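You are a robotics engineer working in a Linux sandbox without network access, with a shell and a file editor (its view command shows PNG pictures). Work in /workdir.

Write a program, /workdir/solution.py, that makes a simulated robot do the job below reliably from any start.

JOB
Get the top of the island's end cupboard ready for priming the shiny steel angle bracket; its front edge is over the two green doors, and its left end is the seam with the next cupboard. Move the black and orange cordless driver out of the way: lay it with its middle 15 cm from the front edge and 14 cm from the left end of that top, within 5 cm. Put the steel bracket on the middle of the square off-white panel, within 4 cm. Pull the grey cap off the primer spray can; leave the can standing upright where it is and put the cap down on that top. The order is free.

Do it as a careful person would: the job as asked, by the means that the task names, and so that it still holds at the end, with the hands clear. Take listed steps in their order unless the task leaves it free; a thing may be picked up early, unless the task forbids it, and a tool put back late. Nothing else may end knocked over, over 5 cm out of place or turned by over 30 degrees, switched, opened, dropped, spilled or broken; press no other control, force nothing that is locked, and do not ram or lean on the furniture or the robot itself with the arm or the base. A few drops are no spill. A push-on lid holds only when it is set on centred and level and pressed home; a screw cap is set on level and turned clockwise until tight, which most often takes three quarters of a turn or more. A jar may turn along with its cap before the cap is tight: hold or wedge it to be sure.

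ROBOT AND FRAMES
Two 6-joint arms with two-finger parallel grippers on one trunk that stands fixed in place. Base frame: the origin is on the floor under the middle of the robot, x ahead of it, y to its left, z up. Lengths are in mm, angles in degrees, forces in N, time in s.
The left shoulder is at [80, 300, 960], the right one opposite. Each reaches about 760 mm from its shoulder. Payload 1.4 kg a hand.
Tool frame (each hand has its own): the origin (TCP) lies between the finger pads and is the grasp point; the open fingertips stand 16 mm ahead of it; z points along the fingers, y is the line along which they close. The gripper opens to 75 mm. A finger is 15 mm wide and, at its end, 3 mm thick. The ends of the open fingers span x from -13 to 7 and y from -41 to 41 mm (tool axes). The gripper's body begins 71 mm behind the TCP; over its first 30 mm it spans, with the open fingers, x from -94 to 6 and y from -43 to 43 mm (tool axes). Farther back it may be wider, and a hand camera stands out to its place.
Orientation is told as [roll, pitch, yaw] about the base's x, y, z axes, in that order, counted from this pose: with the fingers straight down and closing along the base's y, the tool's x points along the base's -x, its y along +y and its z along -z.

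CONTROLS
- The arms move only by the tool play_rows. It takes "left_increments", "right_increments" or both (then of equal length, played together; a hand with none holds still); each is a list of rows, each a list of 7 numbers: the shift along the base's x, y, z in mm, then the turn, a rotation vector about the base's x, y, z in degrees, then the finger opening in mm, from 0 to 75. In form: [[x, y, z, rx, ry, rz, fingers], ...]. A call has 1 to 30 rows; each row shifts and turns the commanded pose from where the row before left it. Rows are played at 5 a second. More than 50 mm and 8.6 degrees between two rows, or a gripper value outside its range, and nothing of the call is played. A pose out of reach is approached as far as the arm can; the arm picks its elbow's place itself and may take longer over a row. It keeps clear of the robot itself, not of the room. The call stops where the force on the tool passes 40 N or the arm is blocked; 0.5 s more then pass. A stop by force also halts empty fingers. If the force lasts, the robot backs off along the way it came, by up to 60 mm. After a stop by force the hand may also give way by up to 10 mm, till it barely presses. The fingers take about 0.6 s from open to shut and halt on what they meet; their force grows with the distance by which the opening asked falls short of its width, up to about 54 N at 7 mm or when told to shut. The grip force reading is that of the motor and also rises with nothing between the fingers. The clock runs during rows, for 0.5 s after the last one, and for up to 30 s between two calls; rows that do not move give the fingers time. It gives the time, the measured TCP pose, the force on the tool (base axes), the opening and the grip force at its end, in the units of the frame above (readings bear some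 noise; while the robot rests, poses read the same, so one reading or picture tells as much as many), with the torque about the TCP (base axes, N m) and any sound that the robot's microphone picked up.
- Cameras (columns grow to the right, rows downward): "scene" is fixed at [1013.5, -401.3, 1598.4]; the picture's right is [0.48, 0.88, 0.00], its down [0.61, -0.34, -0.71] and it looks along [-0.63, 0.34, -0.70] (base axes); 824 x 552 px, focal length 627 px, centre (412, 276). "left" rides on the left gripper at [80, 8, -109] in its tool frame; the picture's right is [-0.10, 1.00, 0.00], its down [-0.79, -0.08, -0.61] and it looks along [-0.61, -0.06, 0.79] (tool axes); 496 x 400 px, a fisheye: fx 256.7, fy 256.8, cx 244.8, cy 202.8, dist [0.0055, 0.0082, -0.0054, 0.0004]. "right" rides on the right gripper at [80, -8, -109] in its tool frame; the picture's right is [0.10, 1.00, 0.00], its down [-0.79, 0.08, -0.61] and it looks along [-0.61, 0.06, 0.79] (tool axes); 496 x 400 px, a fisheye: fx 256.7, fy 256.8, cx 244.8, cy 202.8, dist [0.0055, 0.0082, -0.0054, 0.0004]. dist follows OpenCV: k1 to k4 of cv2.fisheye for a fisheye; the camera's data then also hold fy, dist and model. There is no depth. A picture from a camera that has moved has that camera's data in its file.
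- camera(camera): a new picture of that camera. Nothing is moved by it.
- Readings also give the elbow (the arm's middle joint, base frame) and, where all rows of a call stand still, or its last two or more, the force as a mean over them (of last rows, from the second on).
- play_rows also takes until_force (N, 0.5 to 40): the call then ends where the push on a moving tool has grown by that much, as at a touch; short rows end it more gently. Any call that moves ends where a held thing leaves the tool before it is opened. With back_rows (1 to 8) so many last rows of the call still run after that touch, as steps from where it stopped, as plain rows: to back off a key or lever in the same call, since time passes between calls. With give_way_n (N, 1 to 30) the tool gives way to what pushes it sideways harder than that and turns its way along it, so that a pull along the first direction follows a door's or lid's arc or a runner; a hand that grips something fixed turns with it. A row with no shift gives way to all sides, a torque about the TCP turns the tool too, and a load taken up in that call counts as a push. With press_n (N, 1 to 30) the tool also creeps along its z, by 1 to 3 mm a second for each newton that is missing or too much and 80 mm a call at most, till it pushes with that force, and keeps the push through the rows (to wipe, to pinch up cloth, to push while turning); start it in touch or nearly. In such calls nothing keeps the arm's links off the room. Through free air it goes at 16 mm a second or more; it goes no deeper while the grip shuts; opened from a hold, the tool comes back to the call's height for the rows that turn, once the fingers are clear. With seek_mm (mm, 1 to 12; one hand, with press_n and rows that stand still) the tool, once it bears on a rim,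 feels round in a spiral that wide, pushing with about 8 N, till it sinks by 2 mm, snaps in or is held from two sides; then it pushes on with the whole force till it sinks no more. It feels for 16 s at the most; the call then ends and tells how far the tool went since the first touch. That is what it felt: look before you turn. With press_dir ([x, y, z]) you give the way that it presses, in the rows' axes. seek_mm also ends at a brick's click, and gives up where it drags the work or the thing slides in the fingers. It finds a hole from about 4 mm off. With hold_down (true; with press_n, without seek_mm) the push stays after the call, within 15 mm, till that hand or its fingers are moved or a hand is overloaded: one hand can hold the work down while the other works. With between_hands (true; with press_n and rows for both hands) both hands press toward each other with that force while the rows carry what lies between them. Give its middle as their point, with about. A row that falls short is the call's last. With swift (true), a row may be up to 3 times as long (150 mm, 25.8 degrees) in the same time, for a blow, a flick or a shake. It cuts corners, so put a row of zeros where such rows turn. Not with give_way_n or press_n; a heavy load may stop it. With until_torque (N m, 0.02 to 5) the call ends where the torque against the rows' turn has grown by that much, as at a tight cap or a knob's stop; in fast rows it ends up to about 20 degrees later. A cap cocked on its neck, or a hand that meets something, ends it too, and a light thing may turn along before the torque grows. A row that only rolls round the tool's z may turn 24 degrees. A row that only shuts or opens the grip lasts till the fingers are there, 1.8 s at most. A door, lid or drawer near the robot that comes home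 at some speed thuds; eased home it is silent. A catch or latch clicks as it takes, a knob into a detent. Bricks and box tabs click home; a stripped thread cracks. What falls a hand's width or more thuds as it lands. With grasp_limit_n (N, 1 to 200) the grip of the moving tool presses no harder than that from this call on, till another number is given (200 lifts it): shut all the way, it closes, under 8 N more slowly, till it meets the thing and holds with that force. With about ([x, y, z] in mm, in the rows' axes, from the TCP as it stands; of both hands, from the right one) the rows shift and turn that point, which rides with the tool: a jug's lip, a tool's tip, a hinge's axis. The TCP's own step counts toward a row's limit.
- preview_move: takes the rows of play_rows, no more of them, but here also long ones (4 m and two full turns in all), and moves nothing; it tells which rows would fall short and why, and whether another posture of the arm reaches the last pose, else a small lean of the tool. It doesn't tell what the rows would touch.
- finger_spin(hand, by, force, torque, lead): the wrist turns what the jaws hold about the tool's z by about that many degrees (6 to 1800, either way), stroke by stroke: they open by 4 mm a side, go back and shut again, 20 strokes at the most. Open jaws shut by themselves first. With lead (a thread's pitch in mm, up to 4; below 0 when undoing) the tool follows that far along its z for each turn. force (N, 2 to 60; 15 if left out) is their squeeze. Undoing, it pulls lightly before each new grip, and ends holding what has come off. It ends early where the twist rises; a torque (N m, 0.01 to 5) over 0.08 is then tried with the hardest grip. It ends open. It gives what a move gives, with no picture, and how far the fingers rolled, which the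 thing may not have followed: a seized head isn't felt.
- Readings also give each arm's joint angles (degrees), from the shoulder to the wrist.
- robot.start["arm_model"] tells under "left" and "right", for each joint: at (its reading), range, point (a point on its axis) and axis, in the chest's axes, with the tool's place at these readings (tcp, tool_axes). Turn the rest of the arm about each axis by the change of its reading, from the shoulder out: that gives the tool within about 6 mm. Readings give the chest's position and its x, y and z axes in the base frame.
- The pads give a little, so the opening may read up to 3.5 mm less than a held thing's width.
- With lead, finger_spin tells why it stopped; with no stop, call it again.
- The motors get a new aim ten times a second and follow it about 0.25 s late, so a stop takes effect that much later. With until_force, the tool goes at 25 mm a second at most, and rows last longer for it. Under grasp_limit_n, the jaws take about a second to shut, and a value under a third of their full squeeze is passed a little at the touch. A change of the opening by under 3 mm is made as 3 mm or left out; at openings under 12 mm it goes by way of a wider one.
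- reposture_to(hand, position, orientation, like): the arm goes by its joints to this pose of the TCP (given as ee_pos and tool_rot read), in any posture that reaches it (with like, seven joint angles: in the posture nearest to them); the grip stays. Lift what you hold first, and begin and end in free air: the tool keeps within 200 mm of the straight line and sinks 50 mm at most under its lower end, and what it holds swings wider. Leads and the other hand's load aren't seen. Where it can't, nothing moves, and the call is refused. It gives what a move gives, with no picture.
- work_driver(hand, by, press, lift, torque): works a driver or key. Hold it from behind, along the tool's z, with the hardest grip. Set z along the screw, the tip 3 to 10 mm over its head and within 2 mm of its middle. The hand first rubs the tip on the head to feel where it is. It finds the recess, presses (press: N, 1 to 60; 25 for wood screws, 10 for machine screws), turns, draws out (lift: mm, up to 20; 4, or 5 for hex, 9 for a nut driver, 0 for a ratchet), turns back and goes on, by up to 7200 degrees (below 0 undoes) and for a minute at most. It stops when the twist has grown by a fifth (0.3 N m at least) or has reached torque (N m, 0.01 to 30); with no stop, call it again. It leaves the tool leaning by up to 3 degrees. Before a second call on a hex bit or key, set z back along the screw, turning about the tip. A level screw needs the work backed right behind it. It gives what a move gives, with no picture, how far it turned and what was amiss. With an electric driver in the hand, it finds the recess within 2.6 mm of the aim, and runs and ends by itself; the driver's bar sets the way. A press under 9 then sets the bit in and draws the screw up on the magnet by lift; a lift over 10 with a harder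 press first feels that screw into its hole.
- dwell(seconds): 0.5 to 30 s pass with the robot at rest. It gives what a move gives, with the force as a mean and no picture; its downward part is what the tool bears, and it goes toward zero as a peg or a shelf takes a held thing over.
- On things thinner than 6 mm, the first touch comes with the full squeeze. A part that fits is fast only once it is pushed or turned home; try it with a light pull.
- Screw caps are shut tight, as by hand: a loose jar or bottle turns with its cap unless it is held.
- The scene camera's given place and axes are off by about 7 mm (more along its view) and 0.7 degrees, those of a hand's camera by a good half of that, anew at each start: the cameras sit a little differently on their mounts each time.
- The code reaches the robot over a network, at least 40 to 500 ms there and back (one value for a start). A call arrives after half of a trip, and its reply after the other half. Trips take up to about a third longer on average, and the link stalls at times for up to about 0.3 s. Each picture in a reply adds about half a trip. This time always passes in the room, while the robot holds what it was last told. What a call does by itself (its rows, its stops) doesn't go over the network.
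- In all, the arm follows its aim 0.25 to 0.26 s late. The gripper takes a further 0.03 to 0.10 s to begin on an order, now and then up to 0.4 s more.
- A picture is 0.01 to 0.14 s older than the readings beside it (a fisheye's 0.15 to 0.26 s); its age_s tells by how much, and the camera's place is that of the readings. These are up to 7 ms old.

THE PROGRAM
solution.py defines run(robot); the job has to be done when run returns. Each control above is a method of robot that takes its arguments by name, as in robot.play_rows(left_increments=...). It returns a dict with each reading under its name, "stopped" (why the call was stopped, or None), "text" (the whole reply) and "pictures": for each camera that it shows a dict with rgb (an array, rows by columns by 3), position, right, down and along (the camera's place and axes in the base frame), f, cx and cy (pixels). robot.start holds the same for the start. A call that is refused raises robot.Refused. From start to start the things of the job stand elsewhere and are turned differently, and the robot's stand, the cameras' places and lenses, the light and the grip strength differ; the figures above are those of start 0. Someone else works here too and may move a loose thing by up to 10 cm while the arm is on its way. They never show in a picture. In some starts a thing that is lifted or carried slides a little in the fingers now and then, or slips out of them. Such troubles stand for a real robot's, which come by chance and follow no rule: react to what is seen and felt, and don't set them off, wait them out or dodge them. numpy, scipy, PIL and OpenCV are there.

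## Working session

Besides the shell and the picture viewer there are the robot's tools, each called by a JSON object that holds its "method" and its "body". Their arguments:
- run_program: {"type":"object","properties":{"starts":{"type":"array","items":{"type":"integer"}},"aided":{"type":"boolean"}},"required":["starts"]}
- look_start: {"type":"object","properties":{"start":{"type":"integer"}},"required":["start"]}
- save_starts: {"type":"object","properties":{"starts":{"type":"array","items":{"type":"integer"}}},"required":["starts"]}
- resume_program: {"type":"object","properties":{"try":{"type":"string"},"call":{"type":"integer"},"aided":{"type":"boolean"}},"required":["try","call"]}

Start 0 reads:
clock: 0.0
left_ee_pos: [305.3, 301.9, 1033.4]
left_tool_rot: [0.2, -0.1, 0.0]
left_wrist_force: [0.2, -0.1, 0.0]
left_torque: [0.0, 0.02, -0.03]
left_width: 75.0
left_gripper_force: 0.2
left_joint angles: [-0.3, 4.7, 0.0, 87.4, 87.7, 90.2, -0.3]
left_elbow: [101.9, 300.1, 1223.1]
right_ee_pos: [237.4, -460.5, 1033.5]
right_tool_rot: [0.3, -0.1, -0.6]
right_wrist_force: [-0.3, 0.3, 0.3]
right_torque: [-0.01, -0.01, 0.04]
right_width: 75.0
right_gripper_force: 0.0
right_joint angles: [-36.2, 1.5, 0.0, 90.8, 87.8, 89.7, -35.7]
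right_elbow: [81.9, -316.1, 1224.1]
chest position: [0.0, -0.2, 960.0]
chest axes: [[1.0, 0.0, 0.0], [0.0, 1.0, 0.0], [0.0, 0.0, 1.0]]
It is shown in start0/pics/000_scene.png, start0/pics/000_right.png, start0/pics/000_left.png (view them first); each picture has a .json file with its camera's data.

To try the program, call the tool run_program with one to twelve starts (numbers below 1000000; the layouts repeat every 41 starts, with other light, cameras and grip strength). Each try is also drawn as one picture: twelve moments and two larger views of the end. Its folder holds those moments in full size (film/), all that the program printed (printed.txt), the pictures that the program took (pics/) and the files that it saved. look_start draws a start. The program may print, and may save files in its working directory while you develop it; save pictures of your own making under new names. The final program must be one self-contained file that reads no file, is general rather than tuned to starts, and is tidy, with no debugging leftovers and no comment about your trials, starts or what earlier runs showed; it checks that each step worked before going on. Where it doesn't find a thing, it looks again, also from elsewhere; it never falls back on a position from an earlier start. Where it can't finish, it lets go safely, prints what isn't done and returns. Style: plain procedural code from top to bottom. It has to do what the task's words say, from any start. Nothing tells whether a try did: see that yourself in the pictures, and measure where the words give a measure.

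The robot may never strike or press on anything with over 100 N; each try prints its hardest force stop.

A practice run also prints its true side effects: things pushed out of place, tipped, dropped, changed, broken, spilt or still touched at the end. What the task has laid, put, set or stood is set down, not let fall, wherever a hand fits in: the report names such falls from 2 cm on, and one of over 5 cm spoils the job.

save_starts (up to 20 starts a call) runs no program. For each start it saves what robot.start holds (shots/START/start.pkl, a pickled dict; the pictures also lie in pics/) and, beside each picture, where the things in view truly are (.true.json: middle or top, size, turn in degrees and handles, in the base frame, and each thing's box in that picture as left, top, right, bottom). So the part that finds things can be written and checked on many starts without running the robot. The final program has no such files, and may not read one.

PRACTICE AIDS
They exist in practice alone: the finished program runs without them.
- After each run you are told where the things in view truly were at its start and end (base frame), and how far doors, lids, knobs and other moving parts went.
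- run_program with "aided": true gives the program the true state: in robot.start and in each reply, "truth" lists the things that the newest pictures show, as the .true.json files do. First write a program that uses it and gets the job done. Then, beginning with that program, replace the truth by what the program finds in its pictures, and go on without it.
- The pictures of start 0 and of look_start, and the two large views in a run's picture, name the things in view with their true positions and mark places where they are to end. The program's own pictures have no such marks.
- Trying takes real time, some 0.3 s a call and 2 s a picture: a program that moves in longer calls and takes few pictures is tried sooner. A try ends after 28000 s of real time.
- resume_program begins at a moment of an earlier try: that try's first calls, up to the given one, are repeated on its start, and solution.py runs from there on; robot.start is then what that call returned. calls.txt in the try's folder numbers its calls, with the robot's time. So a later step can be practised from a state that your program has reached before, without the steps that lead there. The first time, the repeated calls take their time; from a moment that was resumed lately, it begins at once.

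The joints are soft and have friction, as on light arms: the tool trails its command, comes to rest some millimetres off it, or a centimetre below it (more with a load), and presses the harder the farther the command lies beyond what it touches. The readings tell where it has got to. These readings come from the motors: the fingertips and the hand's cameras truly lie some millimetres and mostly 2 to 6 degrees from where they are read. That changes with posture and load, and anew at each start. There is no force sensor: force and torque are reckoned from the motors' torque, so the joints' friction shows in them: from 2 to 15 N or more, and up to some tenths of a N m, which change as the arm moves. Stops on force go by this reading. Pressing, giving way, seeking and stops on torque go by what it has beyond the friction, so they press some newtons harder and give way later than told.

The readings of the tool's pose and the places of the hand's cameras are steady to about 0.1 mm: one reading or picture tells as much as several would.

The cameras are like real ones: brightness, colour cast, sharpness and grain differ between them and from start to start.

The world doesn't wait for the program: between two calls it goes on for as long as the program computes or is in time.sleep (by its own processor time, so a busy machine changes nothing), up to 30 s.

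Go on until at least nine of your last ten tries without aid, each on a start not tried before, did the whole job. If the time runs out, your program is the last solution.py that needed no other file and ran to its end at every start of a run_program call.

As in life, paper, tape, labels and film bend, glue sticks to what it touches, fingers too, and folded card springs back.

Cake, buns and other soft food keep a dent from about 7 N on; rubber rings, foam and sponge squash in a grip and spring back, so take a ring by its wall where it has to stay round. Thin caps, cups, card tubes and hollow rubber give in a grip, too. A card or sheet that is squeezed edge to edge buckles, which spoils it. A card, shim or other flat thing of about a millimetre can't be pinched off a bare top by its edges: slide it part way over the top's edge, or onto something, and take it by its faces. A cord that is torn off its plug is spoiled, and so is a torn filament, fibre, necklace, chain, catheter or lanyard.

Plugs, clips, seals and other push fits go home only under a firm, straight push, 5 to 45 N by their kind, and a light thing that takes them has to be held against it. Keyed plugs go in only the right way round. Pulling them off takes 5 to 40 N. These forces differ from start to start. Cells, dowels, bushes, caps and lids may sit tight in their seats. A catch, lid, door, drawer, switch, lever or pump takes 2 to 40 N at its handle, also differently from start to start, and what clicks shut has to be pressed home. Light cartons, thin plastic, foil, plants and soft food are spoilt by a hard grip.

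```bash
cd /workdir; ls -laR . | head -50; cat start0/pics/*.json; nproc; free -g; python3 -V; python3 -c "import cv2, numpy, scipy; print(cv2.__version__, numpy.__version__, scipy.__version__)"; pip list 2>/dev/null
```

```text
.:
total 16
drwxr-xr-x  4 agent agent 4096 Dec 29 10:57 .
drwxr-xr-x 22 root  root  4096 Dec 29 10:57 ..
drwxr-xr-x  2 agent agent 4096 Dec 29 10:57 pics
drwxr-xr-x  3 agent agent 4096 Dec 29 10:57 start0

./pics:
total 8
drwxr-xr-x 2 agent agent 4096 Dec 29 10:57 .
drwxr-xr-x 4 agent agent 4096 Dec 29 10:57 ..

./start0:
total 12
drwxr-xr-x 3 agent agent 4096 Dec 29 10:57 .
drwxr-xr-x 4 agent agent 4096 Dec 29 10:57 ..
drwxr-xr-x 2 agent agent 4096 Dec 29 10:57 pics

./start0/pics:
total 1176
drwxr-xr-x 2 agent agent   4096 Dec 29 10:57 .
drwxr-xr-x 3 agent agent   4096 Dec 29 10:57 ..
-rw-r--r-- 1 agent agent    269 Jan  1  1970 000_left.json
-rw-r--r-- 1 agent agent 302119 Jan  1  1970 000_left.png
-rw-r--r-- 1 agent agent    271 Jan  1  1970 000_right.json
-rw-r--r-- 1 agent agent 309577 Jan  1  1970 000_right.png
-rw-r--r-- 1 agent agent    193 Jan  1  1970 000_scene.json
-rw-r--r-- 1 agent agent 568282 Jan  1  1970 000_scene.png
{"position": [225.2, 309.8, 1141.9], "right": [0.0983, 0.9952, 0.0035], "down": [0.785, -0.0797, 0.6144], "along": [0.6117, -0.0576, -0.789], "f": 256.7, "cx": 244.8, "cy": 202.8, "fy": 256.8, "dist": [0.0055, 0.0082, -0.0054, 0.0004], "model": "fisheye", "age_s": 0.2}{"position": [157.5, -468.6, 1143.4], "right": [-0.087, 0.9962, 0.0042], "down": [0.786, 0.0661, 0.6147], "along": [0.6121, 0.0568, -0.7887], "f": 256.7, "cx": 244.8, "cy": 202.8, "fy": 256.8, "dist": [0.0055, 0.0082, -0.0054, 0.0004], "model": "fisheye", "age_s": 0.159}{"position": [1013.5, -401.3, 1598.4], "right": [0.4813, 0.8765, 0.0], "down": [0.6136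, -0.3369, -0.7141], "along": [-0.626, 0.3437, -0.7], "f": 627.0, "cx": 412.0, "cy": 276.0, "age_s": 0.021}2
               total        used        free      shared  buff/cache   available
Mem:               3           0           3           0           0           3
Swap:              0           0           0
Python 3.13.15
4.12.0 2.3.5 1.16.1
```

View /workdir/start0/pics/000_scene.png

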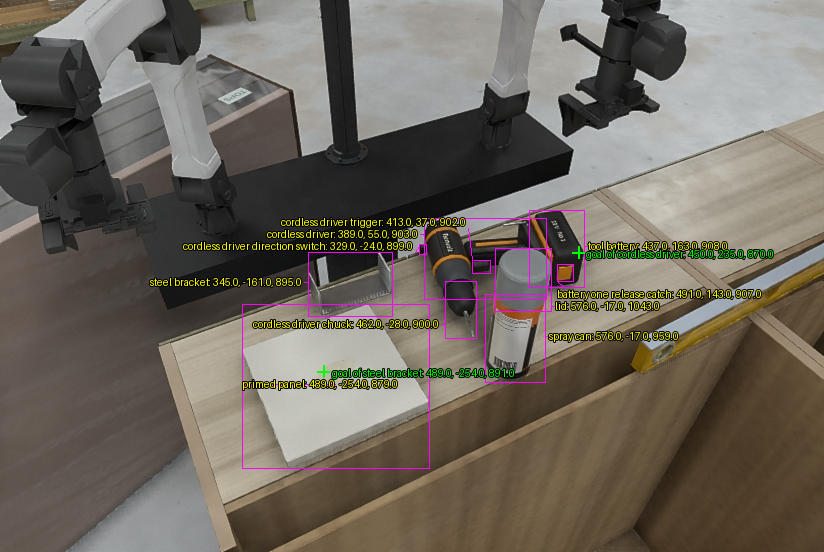

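View /workdir/start0/pics/000_left.png

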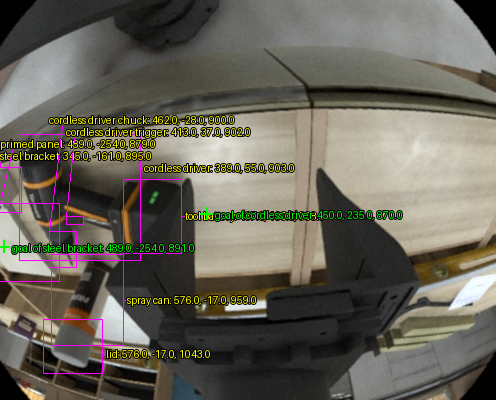

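View /workdir/start0/pics/000_right.png

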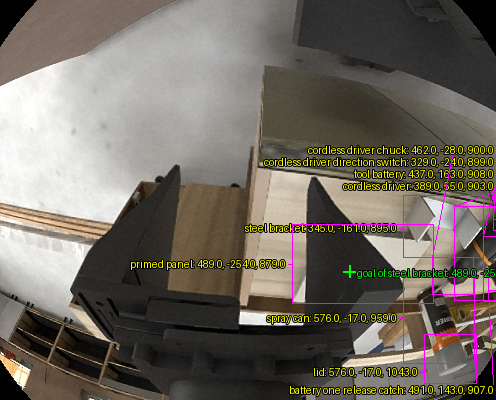

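{"method": "save_starts", "body": {"starts": [0,1,2,3,4,5,6,7,8,9,10,11,12,13,14,15,16,17,18,19]}}

```text
shots/0: start.pkl, pics/000_scene.true.json, pics/000_right.true.json, pics/000_left.true.json
shots/1: start.pkl, pics/000_scene.true.json, pics/000_right.true.json, pics/000_left.true.json
shots/2: start.pkl, pics/000_scene.true.json, pics/000_right.true.json, pics/000_left.true.json
shots/3: start.pkl, pics/000_scene.true.json, pics/000_right.true.json, pics/000_left.true.json
shots/4: start.pkl, pics/000_scene.true.json, pics/000_right.true.json, pics/000_left.true.json
shots/5: start.pkl, pics/000_scene.true.json, pics/000_right.true.json, pics/000_left.true.json
shots/6: start.pkl, pics/000_scene.true.json, pics/000_right.true.json, pics/000_left.true.json
shots/7: start.pkl, pics/000_scene.true.json, pics/000_right.true.json, pics/000_left.true.json
shots/8: start.pkl, pics/000_scene.true.json, pics/000_right.true.json, pics/000_left.true.json
shots/9: start.pkl, pics/000_scene.true.json, pics/000_right.true.json, pics/000_left.true.json
shots/10: start.pkl, pics/000_scene.true.json, pics/000_right.true.json, pics/000_left.true.json
shots/11: start.pkl, pics/000_scene.true.json, pics/000_right.true.json, pics/000_left.true.json
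shots/12: start.pkl, pics/000_scene.true.json, pics/000_right.true.json, pics/000_left.true.json
shots/13: start.pkl, pics/000_scene.true.json, pics/000_right.true.json, pics/000_left.true.json
shots/14: start.pkl, pics/000_scene.true.json, pics/000_right.true.json, pics/000_left.true.json
shots/15: start.pkl, pics/000_scene.true.json, pics/000_right.true.json, pics/000_left.true.json
shots/16: start.pkl, pics/000_scene.true.json, pics/000_right.true.json, pics/000_left.true.json
shots/17: start.pkl, pics/000_scene.true.json, pics/000_right.true.json, pics/000_left.true.json
shots/18: start.pkl, pics/000_scene.true.json, pics/000_right.true.json, pics/000_left.true.json
shots/19: start.pkl, pics/000_scene.true.json, pics/000_right.true.json, pics/000_left.true.json
```

{"method": "look_start", "body": {"start": 1}}

```text
clock: 0.0
left_ee_pos: [305.3, 300.2, 1031.6]
left_tool_rot: [-0.3, 0.1, 0.0]
left_wrist_force: [-0.5, 0.1, -0.4]
left_torque: [0.01, 0.02, 0.01]
left_width: 75.0
left_gripper_force: 0.0
left_joint angles: [-0.2, 4.8, 0.0, 87.8, 87.5, 89.7, -0.2]
left_elbow: [102.0, 300.0, 1223.0]
right_ee_pos: [236.6, -463.5, 1034.3]
right_tool_rot: [-0.7, 0.2, -0.1]
right_wrist_force: [-1.6, -0.8, 0.0]
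right_torque: [-0.03, 0.01, 0.01]
right_width: 75.0
right_gripper_force: 0.0
right_joint angles: [-36.2, 1.4, 0.0, 90.8, 87.6, 90.6, -36.0]
right_elbow: [80.8, -316.1, 1223.8]
chest position: [0.0, -0.1, 960.1]
chest axes: [[1.0, 0.0, 0.0], [0.0, 1.0, 0.0], [0.0, 0.0, 1.0]]
pictures: runs/002_start1/pics/000_scene.png, runs/002_start1/pics/000_right.png, runs/002_start1/pics/000_left.png
```

```bash
cd /workdir; ls -R shots/0 runs; cat shots/0/pics/000_scene.true.json; echo; cat shots/0/pics/000_left.true.json; echo; python3 -c "
import pickle
d=pickle.load(open('shots/0/start.pkl','rb'))
for k,v in d.items():
    if k=='pictures':
        for c,p in v.items(): print(c,{a:(b.shape if a=='rgb' else b) for a,b in p.items()})
    else: print(k,repr(v))
"
```

```text
runs:
002_start1

runs/002_start1:
pics

runs/002_start1/pics:
000_left.json
000_left.png
000_right.json
000_right.png
000_scene.json
000_scene.png

shots/0:
pics
start.pkl

shots/0/pics:
000_left.json
000_left.png
000_left.true.json
000_right.json
000_right.png
000_right.true.json
000_scene.json
000_scene.png
000_scene.true.json
{"time_s": 0.0, "things": [{"name": "cordless driver", "centre": [389.0, 55.0, 903.0], "size": [145.0, 66.0, 176.0], "yaw": -18.0, "tilt": 88, "foot_top_z": [866.0, 939.0], "box": [424, 218, 546, 299]}, {"name": "island end cupboard top", "top": [450.0, -43.0, 870.0], "size": [812.0, 260.0], "yaw": -90.0}, {"name": "steel bracket", "centre": [345.0, -161.0, 895.0], "size": [120.0, 50.0, 50.0], "yaw": -94.0, "tilt": 0, "foot_top_z": [870.0, 920.0], "box": [308, 252, 392, 316]}, {"name": "primed panel", "centre": [489.0, -254.0, 879.0], "size": [200.0, 200.0, 18.0], "yaw": 89.0, "tilt": 0, "foot_top_z": [870.0, 888.0], "box": [242, 304, 429, 468]}, {"name": "spray can", "centre": [576.0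, -17.0, 959.0], "size": [66.0, 66.0, 179.0], "yaw": -80.0, "tilt": 0, "foot_top_z": [870.0, 1048.0], "box": [485, 294, 545, 382]}, {"name": "tool battery", "centre": [437.0, 163.0, 908.0], "size": [112.0, 74.0, 58.0], "yaw": -18.0, "tilt": 88, "foot_top_z": [869.0, 946.0], "box": [529, 210, 584, 287]}, {"name": "battery one release catch", "centre": [491.0, 143.0, 907.0], "handles": [[495.0, 146.0, 908.0]], "moves": "turns", "axis": [-0.01, -0.04, 1.0], "pivot": [486.0, 133.0, 907.0], "now": -0.0, "shut_open": [0.0, 12.0], "box": [557, 264, 573, 281]}, {"name": "cordless driver trigger", "centre": [413.0, 37.0, 902.0], "handles": [[420.0, 35.0, 902.0]], "moves": "slides", "axis": [-0.95, 0.31, 0.0], "now": -0.0, "shut_open": [0.0, 9.0], "box": [472, 260, 490, 273]}, {"name": "cordless driver direction switch", "centre": [329.0, -24.0, 899.0], "handles": [[329.0, -25.0, 899.0]], "moves": "slides", "axis": [0.95, -0.31, 0.0], "now": 0.0, "shut_open": [0.0, 14.0], "box": [419, 244, 426, 254]}, {"name": "cordless driver chuck", "centre": [462.0, -28.0, 900.0], "moves": "turns", "axis": [0.95, -0.31, 0.0], "pivot": [440.0, -21.0, 900.0], "now": 0.0, "shut_open": [0.0, 360.0], "box": [445, 281, 476, 338]}, {"name": "lid", "centre": [576.0, -17.0, 1043.0], "size": [66.0, 66.0, 51.0], "yaw": -80.0, "tilt": 0, "foot_top_z": [1017.0, 1068.0], "box": [495, 248, 551, 311]}]}
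{"time_s": 0.0, "things": [{"name": "cordless driver", "centre": [389.0, 55.0, 903.0], "size": [145.0, 66.0, 176.0], "yaw": -18.0, "tilt": 88, "foot_top_z": [866.0, 939.0], "box": [19, 134, 140, 260]}, {"name": "island end cupboard top", "top": [450.0, -43.0, 870.0], "size": [812.0, 260.0], "yaw": -90.0}, {"name": "steel bracket", "centre": [345.0, -161.0, 895.0], "size": [120.0, 50.0, 50.0], "yaw": -94.0, "tilt": 0, "foot_top_z": [870.0, 920.0], "box": [-39, 167, 21, 212]}, {"name": "primed panel", "centre": [489.0, -254.0, 879.0], "size": [200.0, 200.0, 18.0], "yaw": 89.0, "tilt": 0, "foot_top_z": [870.0, 888.0], "box": [-35, 203, 59, 281]}, {"name": "spray can", "centre": [576.0, -17.0, 959.0], "size": [66.0, 66.0, 179.0], "yaw": -80.0, "tilt": 0, "foot_top_z": [870.0, 1048.0], "box": [51, 254, 123, 345]}, {"name": "tool battery", "centre": [437.0, 163.0, 908.0], "size": [112.0, 74.0, 58.0], "yaw": -18.0, "tilt": 88, "foot_top_z": [869.0, 946.0], "box": [123, 179, 181, 253]}, {"name": "battery one release catch", "centre": [491.0, 143.0, 907.0], "handles": [[495.0, 146.0, 908.0]], "moves": "turns", "axis": [-0.01, -0.04, 1.0], "pivot": [486.0, 133.0, 907.0], "now": -0.0, "shut_open": [0.0, 12.0]}, {"name": "cordless driver trigger", "centre": [413.0, 37.0, 902.0], "handles": [[420.0, 35.0, 902.0]], "moves": "slides", "axis": [-0.95, 0.31, 0.0], "now": -0.0, "shut_open": [0.0, 9.0], "box": [66, 216, 83, 224]}, {"name": "cordless driver direction switch", "centre": [329.0, -24.0, 899.0], "handles": [[329.0, -25.0, 899.0]], "moves": "slides", "axis": [0.95, -0.31, 0.0], "now": 0.0, "shut_open": [0.0, 14.0]}, {"name": "cordless driver chuck", "centre": [462.0, -28.0, 900.0], "moves": "turns", "axis": [0.95, -0.31, 0.0], "pivot": [440.0, -21.0, 900.0], "now": 0.0, "shut_open":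 [0.0, 360.0], "box": [49, 231, 76, 267]}, {"name": "lid", "centre": [576.0, -17.0, 1043.0], "size": [66.0, 66.0, 51.0], "yaw": -80.0, "tilt": 0, "foot_top_z": [1017.0, 1068.0], "box": [43, 319, 102, 373]}]}
stopped None
text 'clock: 0.0\nleft_ee_pos: [305.3, 301.9, 1033.4]\nleft_tool_rot: [0.2, -0.1, 0.0]\nleft_wrist_force: [0.2, -0.1, 0.0]\nleft_torque: [0.0, 0.02, -0.03]\nleft_width: 75.0\nleft_gripper_force: 0.2\nleft_joint angles: [-0.3, 4.7, 0.0, 87.4, 87.7, 90.2, -0.3]\nleft_elbow: [101.9, 300.1, 1223.1]\nright_ee_pos: [237.4, -460.5, 1033.5]\nright_tool_rot: [0.3, -0.1, -0.6]\nright_wrist_force: [-0.3, 0.3, 0.3]\nright_torque: [-0.01, -0.01, 0.04]\nright_width: 75.0\nright_gripper_force: 0.0\nright_joint angles: [-36.2, 1.5, 0.0, 90.8, 87.8, 89.7, -35.7]\nright_elbow: [81.9, -316.1, 1224.1]\nchest position: [0.0, -0.2, 960.0]\nchest axes: [[1.0, 0.0, 0.0], [0.0, 1.0, 0.0], [0.0, 0.0, 1.0]]'
clock 0.0
left_ee_pos [305.3, 301.9, 1033.4]
left_tool_rot [0.2, -0.1, 0.0]
left_wrist_force [0.2, -0.1, 0.0]
left_torque [0.0, 0.02, -0.03]
left_width 75.0
left_gripper_force 0.2
left_joint angles [-0.3, 4.7, 0.0, 87.4, 87.7, 90.2, -0.3]
left_elbow [101.9, 300.1, 1223.1]
right_ee_pos [237.4, -460.5, 1033.5]
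right_tool_rot [0.3, -0.1, -0.6]
right_wrist_force [-0.3, 0.3, 0.3]
right_torque [-0.01, -0.01, 0.04]
right_width 75.0
right_gripper_force 0.0
right_joint angles [-36.2, 1.5, 0.0, 90.8, 87.8, 89.7, -35.7]
right_elbow [81.9, -316.1, 1224.1]
chest position [0.0, -0.2, 960.0]
chest axes [[1.0, 0.0, 0.0], [0.0, 1.0, 0.0], [0.0, 0.0, 1.0]]
scene {'position': array([1013.5, -401.3, 1598.4]), 'right': array([0.4813, 0.8765, 0.    ]), 'down': array([ 0.6136, -0.3369, -0.7141]), 'along': array([-0.626 ,  0.3437, -0.7   ]), 'f': 627.0, 'cx': 412.0, 'cy': 276.0, 'age_s': 0.021, 'rgb': (552, 824, 3)}
right {'position': array([ 157.5, -468.6, 1143.4]), 'right': array([-0.087 ,  0.9962,  0.0042]), 'down': array([0.786 , 0.0661, 0.6147]), 'along': array([ 0.6121,  0.0568, -0.7887]), 'f': 256.7, 'cx': 244.8, 'cy': 202.8, 'fy': 256.8, 'dist': array([ 0.0055,  0.0082, -0.0054,  0.0004]), 'model': 'fisheye', 'age_s': 0.159, 'rgb': (400, 496, 3)}
left {'position': array([ 225.2,  309.8, 1141.9]), 'right': array([0.0983, 0.9952, 0.0035]), 'down': array([ 0.785 , -0.0797,  0.6144]), 'along': array([ 0.6117, -0.0576, -0.789 ]), 'f': 256.7, 'cx': 244.8, 'cy': 202.8, 'fy': 256.8, 'dist': array([ 0.0055,  0.0082, -0.0054,  0.0004]), 'model': 'fisheye', 'age_s': 0.2, 'rgb': (400, 496, 3)}
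arm_model {'left': {'at': [-0.27, 4.74, 0.0, 87.42, 87.7, 90.23, -0.28], 'range': [[-148.0, 173.0], [-88.0, 118.0], [0.0, 0.0], [2.0, 175.0], [-88.0, 88.0], [2.0, 178.0], [-118.0, 118.0]], 'point': [[60.0, 300.0, -40.9], [80.0, 300.1, 0.0], [80.0, 300.1, 0.0], [101.8, 300.2, 263.1], [348.9, 301.3, 313.8], [388.6, 301.5, 239.9], [349.2, 301.5, 204.5]], 'axis': [[0.0, 0.0, -1.0], [-0.0046, 1.0, 0.0], [0.0, 0.0, 0.0], [-0.0046, 1.0, 0.0], [-0.0046, 1.0, 0.0], [1.0, 0.0046, 0.0025], [-0.0024, -0.004, 1.0]], 'slides': [False, False, False, False, False, False, False], 'tcp': [305.5, 302.0, 73.4], 'tool_axes': [[-1.0, 0.0003, -0.0024], [0.0003, 1.0, 0.004], [0.0024, 0.004, -1.0]]}, 'right': {'at': [-36.22, 1.46, 0.0, 90.85, 87.76, 89.68, -35.65], 'range': [[-148.0, 173.0], [-88.0, 118.0], [0.0, 0.0], [2.0, 175.0], [-88.0, 88.0], [2.0, 178.0], [-118.0, 118.0]], 'point': [[60.0, -300.0, -40.9], [76.2, -311.8, 0.0], [76.2, -311.8, 0.0], [81.6, -315.8, 263.9], [281.0, -461.8, 314.0], [312.8, -485.1, 240.0], [281.0, -461.6, 204.7]], 'axis': [[0.0, 0.0, 1.0], [0.5908, 0.8068, 0.0], [0.0, 0.0, 0.0], [0.5908, 0.8068, 0.0], [0.5908, 0.8068, 0.0], [-0.8068, 0.5908, 0.0011], [0.0024, 0.0052, -1.0]], 'slides': [False, False, False, False, False, False, False], 'tcp': [237.3, -460.5, 73.6], 'tool_axes': [[-1.0, 0.0099, -0.0023], [0.0099, 0.9999, 0.0052], [0.0024, 0.0052, -1.0]]}}
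```

View /workdir/runs/002_start1/pics/000_scene.png

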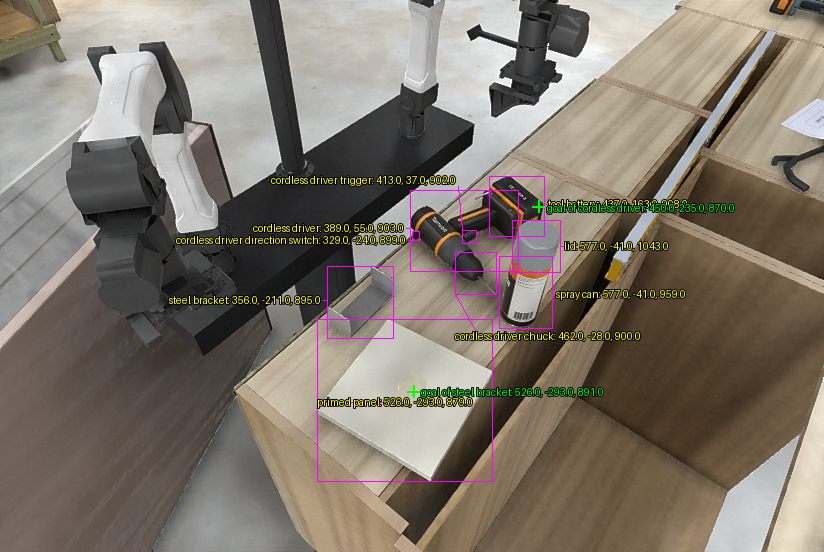

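```bash
cd /workdir; mkdir -p dev; cat > dev/tab.py <<'E'
import json,pickle,sys,glob,os
import numpy as np
ss=sorted(int(os.path.basename(p)) for p in glob.glob('shots/*'))
for s in ss:
    t={x['name']:x for x in json.load(open(f'shots/{s}/pics/000_scene.true.json'))['things']}
    d=pickle.load(open(f'shots/{s}/start.pkl','rb'))
    p=d['pictures']['scene']
    def g(n):
        x=t.get(n)
        if not x: return 'NA'
        c=x.get('centre',x.get('top'))
        return '%4d %4d %4d y%4d'%(*c,x.get('yaw',0))
    print(s,'top',g('island end cupboard top'),t['island end cupboard top']['size'],'|drv',g('cordless driver'),'|br',g('steel bracket'),'|pan',g('primed panel'),'|can',g('spray can'),'|cam',p['position'],p['f'], d['left_ee_pos'], d['right_ee_pos'])
    print('    ',[ (n,t[n].get('size'),t[n].get('tilt')) for n in t if 'size' in t[n]])
E
python3 dev/tab.py
python3 - <<'E'
import cv2,numpy as np,pickle
for k in range(2):
    ims=[]
    for s in range(k*10,k*10+10):
        d=pickle.load(open(f'/workdir/shots/{s}/start.pkl','rb'))
        im=cv2.resize(d['pictures']['scene']['rgb'][:,:,::-1],(618,414),interpolation=cv2.INTER_AREA)
        cv2.putText(im,str(s),(5,25),0,0.9,(0,0,255),2)
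        ims.append(im)
    ims+= [ims[0]*0]*2
    cv2.imwrite(f'/workdir/dev/m{k}.png',np.vstack([np.hstack(ims[i*3:i*3+3]) for i in range(4)]))
E
```

```text
0 top  450  -43  870 y -90 [812.0, 260.0] |drv  389   55  903 y -18 |br  345 -161  895 y -94 |pan  489 -254  879 y  89 |can  576  -17  959 y -80 |cam [1013.5 -401.3 1598.4] 627.0 [305.3, 301.9, 1033.4] [237.4, -460.5, 1033.5]
     [('cordless driver', [145.0, 66.0, 176.0], 88), ('island end cupboard top', [812.0, 260.0], None), ('steel bracket', [120.0, 50.0, 50.0], 0), ('primed panel', [200.0, 200.0, 18.0], 0), ('spray can', [66.0, 66.0, 179.0], 0), ('tool battery', [112.0, 74.0, 58.0], 88), ('lid', [66.0, 66.0, 51.0], 0)]
1 top  450  -43  870 y -90 [812.0, 260.0] |drv  389   55  903 y -18 |br  356 -211  895 y  92 |pan  526 -293  879 y  98 |can  577  -41  959 y -82 |cam [ 790.3 -624.7 1633.4] 537.2 [305.3, 300.2, 1031.6] [236.6, -463.5, 1034.3]
     [('cordless driver', [145.0, 66.0, 176.0], 88), ('island end cupboard top', [812.0, 260.0], None), ('steel bracket', [120.0, 50.0, 50.0], 0), ('primed panel', [200.0, 200.0, 18.0], 0), ('spray can', [66.0, 66.0, 179.0], 0), ('tool battery', [112.0, 74.0, 58.0], 88), ('lid', [66.0, 66.0, 51.0], 0)]
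2 top  450    7  870 y -90 [812.0, 260.0] |drv  389  105  903 y -18 |br  343 -102  895 y 102 |pan  513 -225  879 y-169 |can  522  -49  959 y  89 |cam [ 324.3 -724.1 1626.9] 585.7 [309.2, 300.3, 1032.5] [237.7, -461.8, 1034.2]
     [('cordless driver', [145.0, 66.0, 176.0], 88), ('island end cupboard top', [812.0, 260.0], None), ('steel bracket', [120.0, 50.0, 50.0], 0), ('primed panel', [200.0, 200.0, 18.0], 0), ('spray can', [66.0, 66.0, 179.0], 0), ('tool battery', [112.0, 74.0, 58.0], 88), ('lid', [66.0, 66.0, 51.0], 0)]
3 top  450    7  870 y -90 [812.0, 260.0] |drv  389  105  903 y -18 |br  343 -187  895 y  75 |pan  502 -180  879 y-176 |can  570   11  959 y 161 |cam [ 601.8 -604.1 1703.1] 520.8 [305.9, 297.9, 1033.1] [237.6, -461.4, 1034.1]
     [('cordless driver', [145.0, 66.0, 176.0], 88), ('island end cupboard top', [812.0, 260.0], None), ('steel bracket', [120.0, 50.0, 50.0], 0), ('primed panel', [200.0, 200.0, 18.0], 0), ('spray can', [66.0, 66.0, 179.0], 0), ('tool battery', [112.0, 74.0, 58.0], 88), ('lid', [66.0, 66.0, 51.0], 0)]
4 top  450  -43  870 y -90 [812.0, 260.0] |drv  389   55  903 y -18 |br  350 -200  895 y -90 |pan  517 -274  879 y  91 |can  527 -120  959 y -85 |cam [ 781.6  460.2 1693.5] 688.9 [305.8, 299.3, 1032.9] [236.8, -462.9, 1034.5]
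     [('cordless driver', [145.0, 66.0, 176.0], 88), ('island end cupboard top', [812.0, 260.0], None), ('steel bracket', [120.0, 50.0, 50.0], 0), ('primed panel', [200.0, 200.0, 18.0], 0), ('spray can', [66.0, 66.0, 179.0], 0), ('tool battery', [112.0, 74.0, 58.0], 88)]
5 top  450    7  870 y -90 [812.0, 260.0] |drv  389  105  903 y -18 |br  343 -267  895 y 109 |pan  500 -200  879 y -90 |can  568    6  959 y-131 |cam [ 729.8 -964.8 1801.2] 758.3 [302.7, 302.5, 1030.9] [237.6, -461.9, 1034.1]
     [('cordless driver', [145.0, 66.0, 176.0], 88), ('island end cupboard top', [812.0, 260.0], None), ('steel bracket', [120.0, 50.0, 50.0], 0), ('primed panel', [200.0, 200.0, 18.0], 0), ('spray can', [66.0, 66.0, 179.0], 0), ('tool battery', [112.0, 74.0, 58.0], 88), ('lid', [66.0, 66.0, 51.0], 0)]
6 top  450  -43  870 y -90 [812.0, 260.0] |drv  389   55  903 y -18 |br  350 -200  895 y -90 |pan  504 -258  879 y -95 |can  553   43  959 y -79 |cam [ 224.  -792.5 2078.3] 758.3 [306.0, 300.1, 1032.8] [238.0, -462.0, 1034.7]
     [('cordless driver', [145.0, 66.0, 176.0], 88), ('island end cupboard top', [812.0, 260.0], None), ('steel bracket', [120.0, 50.0, 50.0], 0), ('primed panel', [200.0, 200.0, 18.0], 0), ('spray can', [66.0, 66.0, 179.0], 0), ('tool battery', [112.0, 74.0, 58.0], 88), ('lid', [66.0, 66.0, 51.0], 0)]
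7 top  450  -93  870 y -90 [812.0, 260.0] |drv  389    5  903 y -18 |br  350 -250  895 y -90 |pan  516 -326  879 y  79 |can  575  -86  959 y  77 |cam [1130.2  119.6 1535.9] 727.2 [306.3, 298.8, 1033.2] [237.0, -461.8, 1033.9]
     [('cordless driver', [145.0, 66.0, 176.0], 88), ('island end cupboard top', [812.0, 260.0], None), ('steel bracket', [120.0, 50.0, 50.0], 0), ('primed panel', [200.0, 200.0, 18.0], 0), ('spray can', [66.0, 66.0, 179.0], 0), ('tool battery', [112.0, 74.0, 58.0], 88)]
8 top  450  -43  870 y -90 [812.0, 260.0] |drv  389   55  903 y -18 |br  350 -200  895 y -90 |pan  524 -199  879 y -99 |can  556  -21  959 y-120 |cam [ 708.9 -916.7 1914.5] 736.4 [306.2, 300.1, 1033.2] [238.1, -461.5, 1034.1]
     [('cordless driver', [145.0, 66.0, 176.0], 88), ('island end cupboard top', [812.0, 260.0], None), ('steel bracket', [120.0, 50.0, 50.0], 0), ('primed panel', [200.0, 200.0, 18.0], 0), ('spray can', [66.0, 66.0, 179.0], 0), ('tool battery', [112.0, 74.0, 58.0], 88), ('lid', [66.0, 66.0, 51.0], 0)]
9 top  450  -43  870 y -90 [812.0, 260.0] |drv  389   55  903 y -18 |br  359 -145  895 y -25 |pan  492 -311  879 y-179 |can  535 -117  959 y -55 |cam [ 495.4 -607.6 1776.2] 511.3 [309.0, 300.2, 1033.7] [236.8, -463.0, 1034.4]
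     [('cordless driver', [145.0, 66.0, 176.0], 88), ('island end cupboard top', [812.0, 260.0], None), ('steel bracket', [120.0, 50.0, 50.0], 0), ('primed panel', [200.0, 200.0, 18.0], 0), ('spray can', [66.0, 66.0, 179.0], 0), ('tool battery', [112.0, 74.0, 58.0], 88)]
10 top  450  -43  870 y -90 [812.0, 260.0] |drv  389   55  903 y -18 |br  346 -135  895 y -89 |pan  462 -360  879 y   6 |can  561 -175  959 y  53 |cam [ 614.  -713.5 1653.4] 518.7 [305.4, 302.6, 1032.7] [236.7, -462.6, 1034.0]
     [('cordless driver', [145.0, 66.0, 176.0], 88), ('island end cupboard top', [812.0, 260.0], None), ('steel bracket', [120.0, 50.0, 50.0], 0), ('primed panel', [200.0, 200.0, 18.0], 0), ('spray can', [66.0, 66.0, 179.0], 0), ('tool battery', [112.0, 74.0, 58.0], 88), ('lid', [66.0, 66.0, 51.0], 0)]
11 top  450    7  870 y -90 [812.0, 260.0] |drv  389  105  903 y -18 |br  345 -169  895 y  92 |pan  515 -209  879 y  -7 |can  574  -22  959 y 163 |cam [ 850.7 -656.5 1479.8] 596.8 [305.9, 300.6, 1033.1] [237.6, -462.9, 1034.4]
     [('cordless driver', [145.0, 66.0, 176.0], 88), ('island end cupboard top', [812.0, 260.0], None), ('steel bracket', [120.0, 50.0, 50.0], 0), ('primed panel', [200.0, 200.0, 18.0], 0), ('spray can', [66.0, 66.0, 179.0], 0), ('tool battery', [112.0, 74.0, 58.0], 88), ('lid', [66.0, 66.0, 51.0], 0)]
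12 top  500  -93  870 y -90 [812.0, 260.0] |drv  439    5  903 y -18 |br  393 -264  895 y  87 |pan  551 -335  879 y -92 |can  492 -164  959 y -93 |cam [1132.5   99.5 1601.1] 751.1 [308.3, 300.0, 885.0] [306.4, -300.4, 884.6]
     [('cordless driver', [145.0, 66.0, 176.0], 88), ('island end cupboard top', [812.0, 260.0], None), ('steel bracket', [120.0, 50.0, 50.0], 0), ('primed panel', [200.0, 200.0, 18.0], 0), ('spray can', [66.0, 66.0, 179.0], 0), ('tool battery', [112.0, 74.0, 58.0], 88), ('lid', [66.0, 66.0, 51.0], 0)]
13 top  500  -43  870 y -90 [812.0, 260.0] |drv  439   55  903 y -18 |br  489 -120  895 y 167 |pan  561 -334  879 y 168 |can  619 -140  959 y 180 |cam [ 968.1 -670.9 1501.5] 578.8 [306.1, 302.4, 885.4] [307.0, -299.7, 884.3]
     [('cordless driver', [145.0, 66.0, 176.0], 88), ('island end cupboard top', [812.0, 260.0], None), ('steel bracket', [120.0, 50.0, 50.0], 0), ('primed panel', [200.0, 200.0, 18.0], 0), ('spray can', [66.0, 66.0, 179.0], 0), ('tool battery', [112.0, 74.0, 58.0], 88), ('lid', [66.0, 66.0, 51.0], 0)]
14 top  500  -43  870 y -90 [812.0, 260.0] |drv  439   55  903 y -18 |br  412 -211  895 y  90 |pan  550 -250  879 y -90 |can  624    7  959 y-148 |cam [1021.1  -13.3 1751.5] 758.3 [307.6, 300.2, 885.2] [307.5, -298.7, 884.6]
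     [('cordless driver', [145.0, 66.0, 176.0], 88), ('island end cupboard top', [812.0, 260.0], None), ('steel bracket', [120.0, 50.0, 50.0], 0), ('primed panel', [200.0, 200.0, 18.0], 0), ('spray can', [66.0, 66.0, 179.0], 0), ('tool battery', [112.0, 74.0, 58.0], 88)]
15 top  450  -93  870 y -90 [812.0, 260.0] |drv  389    5  903 y -18 |br  350 -250  895 y -90 |pan  504 -351  879 y  -1 |can  527 -163  959 y-114 |cam [ 751.3  338.8 1774. ] 711.3 [306.3, 300.0, 1033.8] [237.2, -460.8, 1033.8]
     [('cordless driver', [145.0, 66.0, 176.0], 88), ('island end cupboard top', [812.0, 260.0], None), ('steel bracket', [120.0, 50.0, 50.0], 0), ('primed panel', [200.0, 200.0, 18.0], 0), ('spray can', [66.0, 66.0, 179.0], 0), ('tool battery', [112.0, 74.0, 58.0], 88), ('lid', [66.0, 66.0, 51.0], 0)]
16 top  450    7  870 y -90 [812.0, 260.0] |drv  389  105  903 y -18 |br  350 -150  895 y -90 |pan  508 -247  879 y -76 |can  551   73  959 y 160 |cam [ 936.1 -362.  1675.6] 575.1 [305.4, 299.8, 1032.0] [237.9, -461.0, 1033.4]
     [('cordless driver', [145.0, 66.0, 176.0], 88), ('island end cupboard top', [812.0, 260.0], None), ('steel bracket', [120.0, 50.0, 50.0], 0), ('primed panel', [200.0, 200.0, 18.0], 0), ('spray can', [66.0, 66.0, 179.0], 0), ('tool battery', [112.0, 74.0, 58.0], 88), ('lid', [66.0, 66.0, 51.0], 0)]
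17 top  450  -43  870 y -90 [812.0, 260.0] |drv  389   55  903 y -18 |br  350 -200  895 y -90 |pan  531 -241  879 y   4 |can  571  -68  959 y -50 |cam [ 749.1 -578.2 1700.4] 522.8 [306.3, 302.3, 1033.1] [238.4, -459.9, 1033.8]
     [('cordless driver', [145.0, 66.0, 176.0], 88), ('island end cupboard top', [812.0, 260.0], None), ('steel bracket', [120.0, 50.0, 50.0], 0), ('primed panel', [200.0, 200.0, 18.0], 0), ('spray can', [66.0, 66.0, 179.0], 0), ('tool battery', [112.0, 74.0, 58.0], 88)]
18 top  500  -43  870 y -90 [812.0, 260.0] |drv  439   55  903 y -18 |br  395 -243  895 y 104 |pan  577 -180  879 y  -4 |can  600   17  959 y 165 |cam [1153.7 -305.8 1548.2] 706.3 [305.3, 299.9, 883.8] [305.0, -299.5, 883.8]
     [('cordless driver', [145.0, 66.0, 176.0], 88), ('island end cupboard top', [812.0, 260.0], None), ('steel bracket', [120.0, 50.0, 50.0], 0), ('primed panel', [200.0, 200.0, 18.0], 0), ('spray can', [66.0, 66.0, 179.0], 0), ('tool battery', [112.0, 74.0, 58.0], 88), ('lid', [66.0, 66.0, 51.0], 0)]
19 top  450  -93  870 y -90 [812.0, 260.0] |drv  389    5  903 y -18 |br  360 -267  895 y  84 |pan  521 -341  879 y-180 |can  569 -137  959 y 132 |cam [  887.7 -1073.6  1683.2] 758.3 [305.7, 301.1, 1033.4] [236.8, -463.9, 1034.9]
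     [('cordless driver', [145.0, 66.0, 176.0], 88), ('island end cupboard top', [812.0, 260.0], None), ('steel bracket', [120.0, 50.0, 50.0], 0), ('primed panel', [200.0, 200.0, 18.0], 0), ('spray can', [66.0, 66.0, 179.0], 0), ('tool battery', [112.0, 74.0, 58.0], 88)]
```

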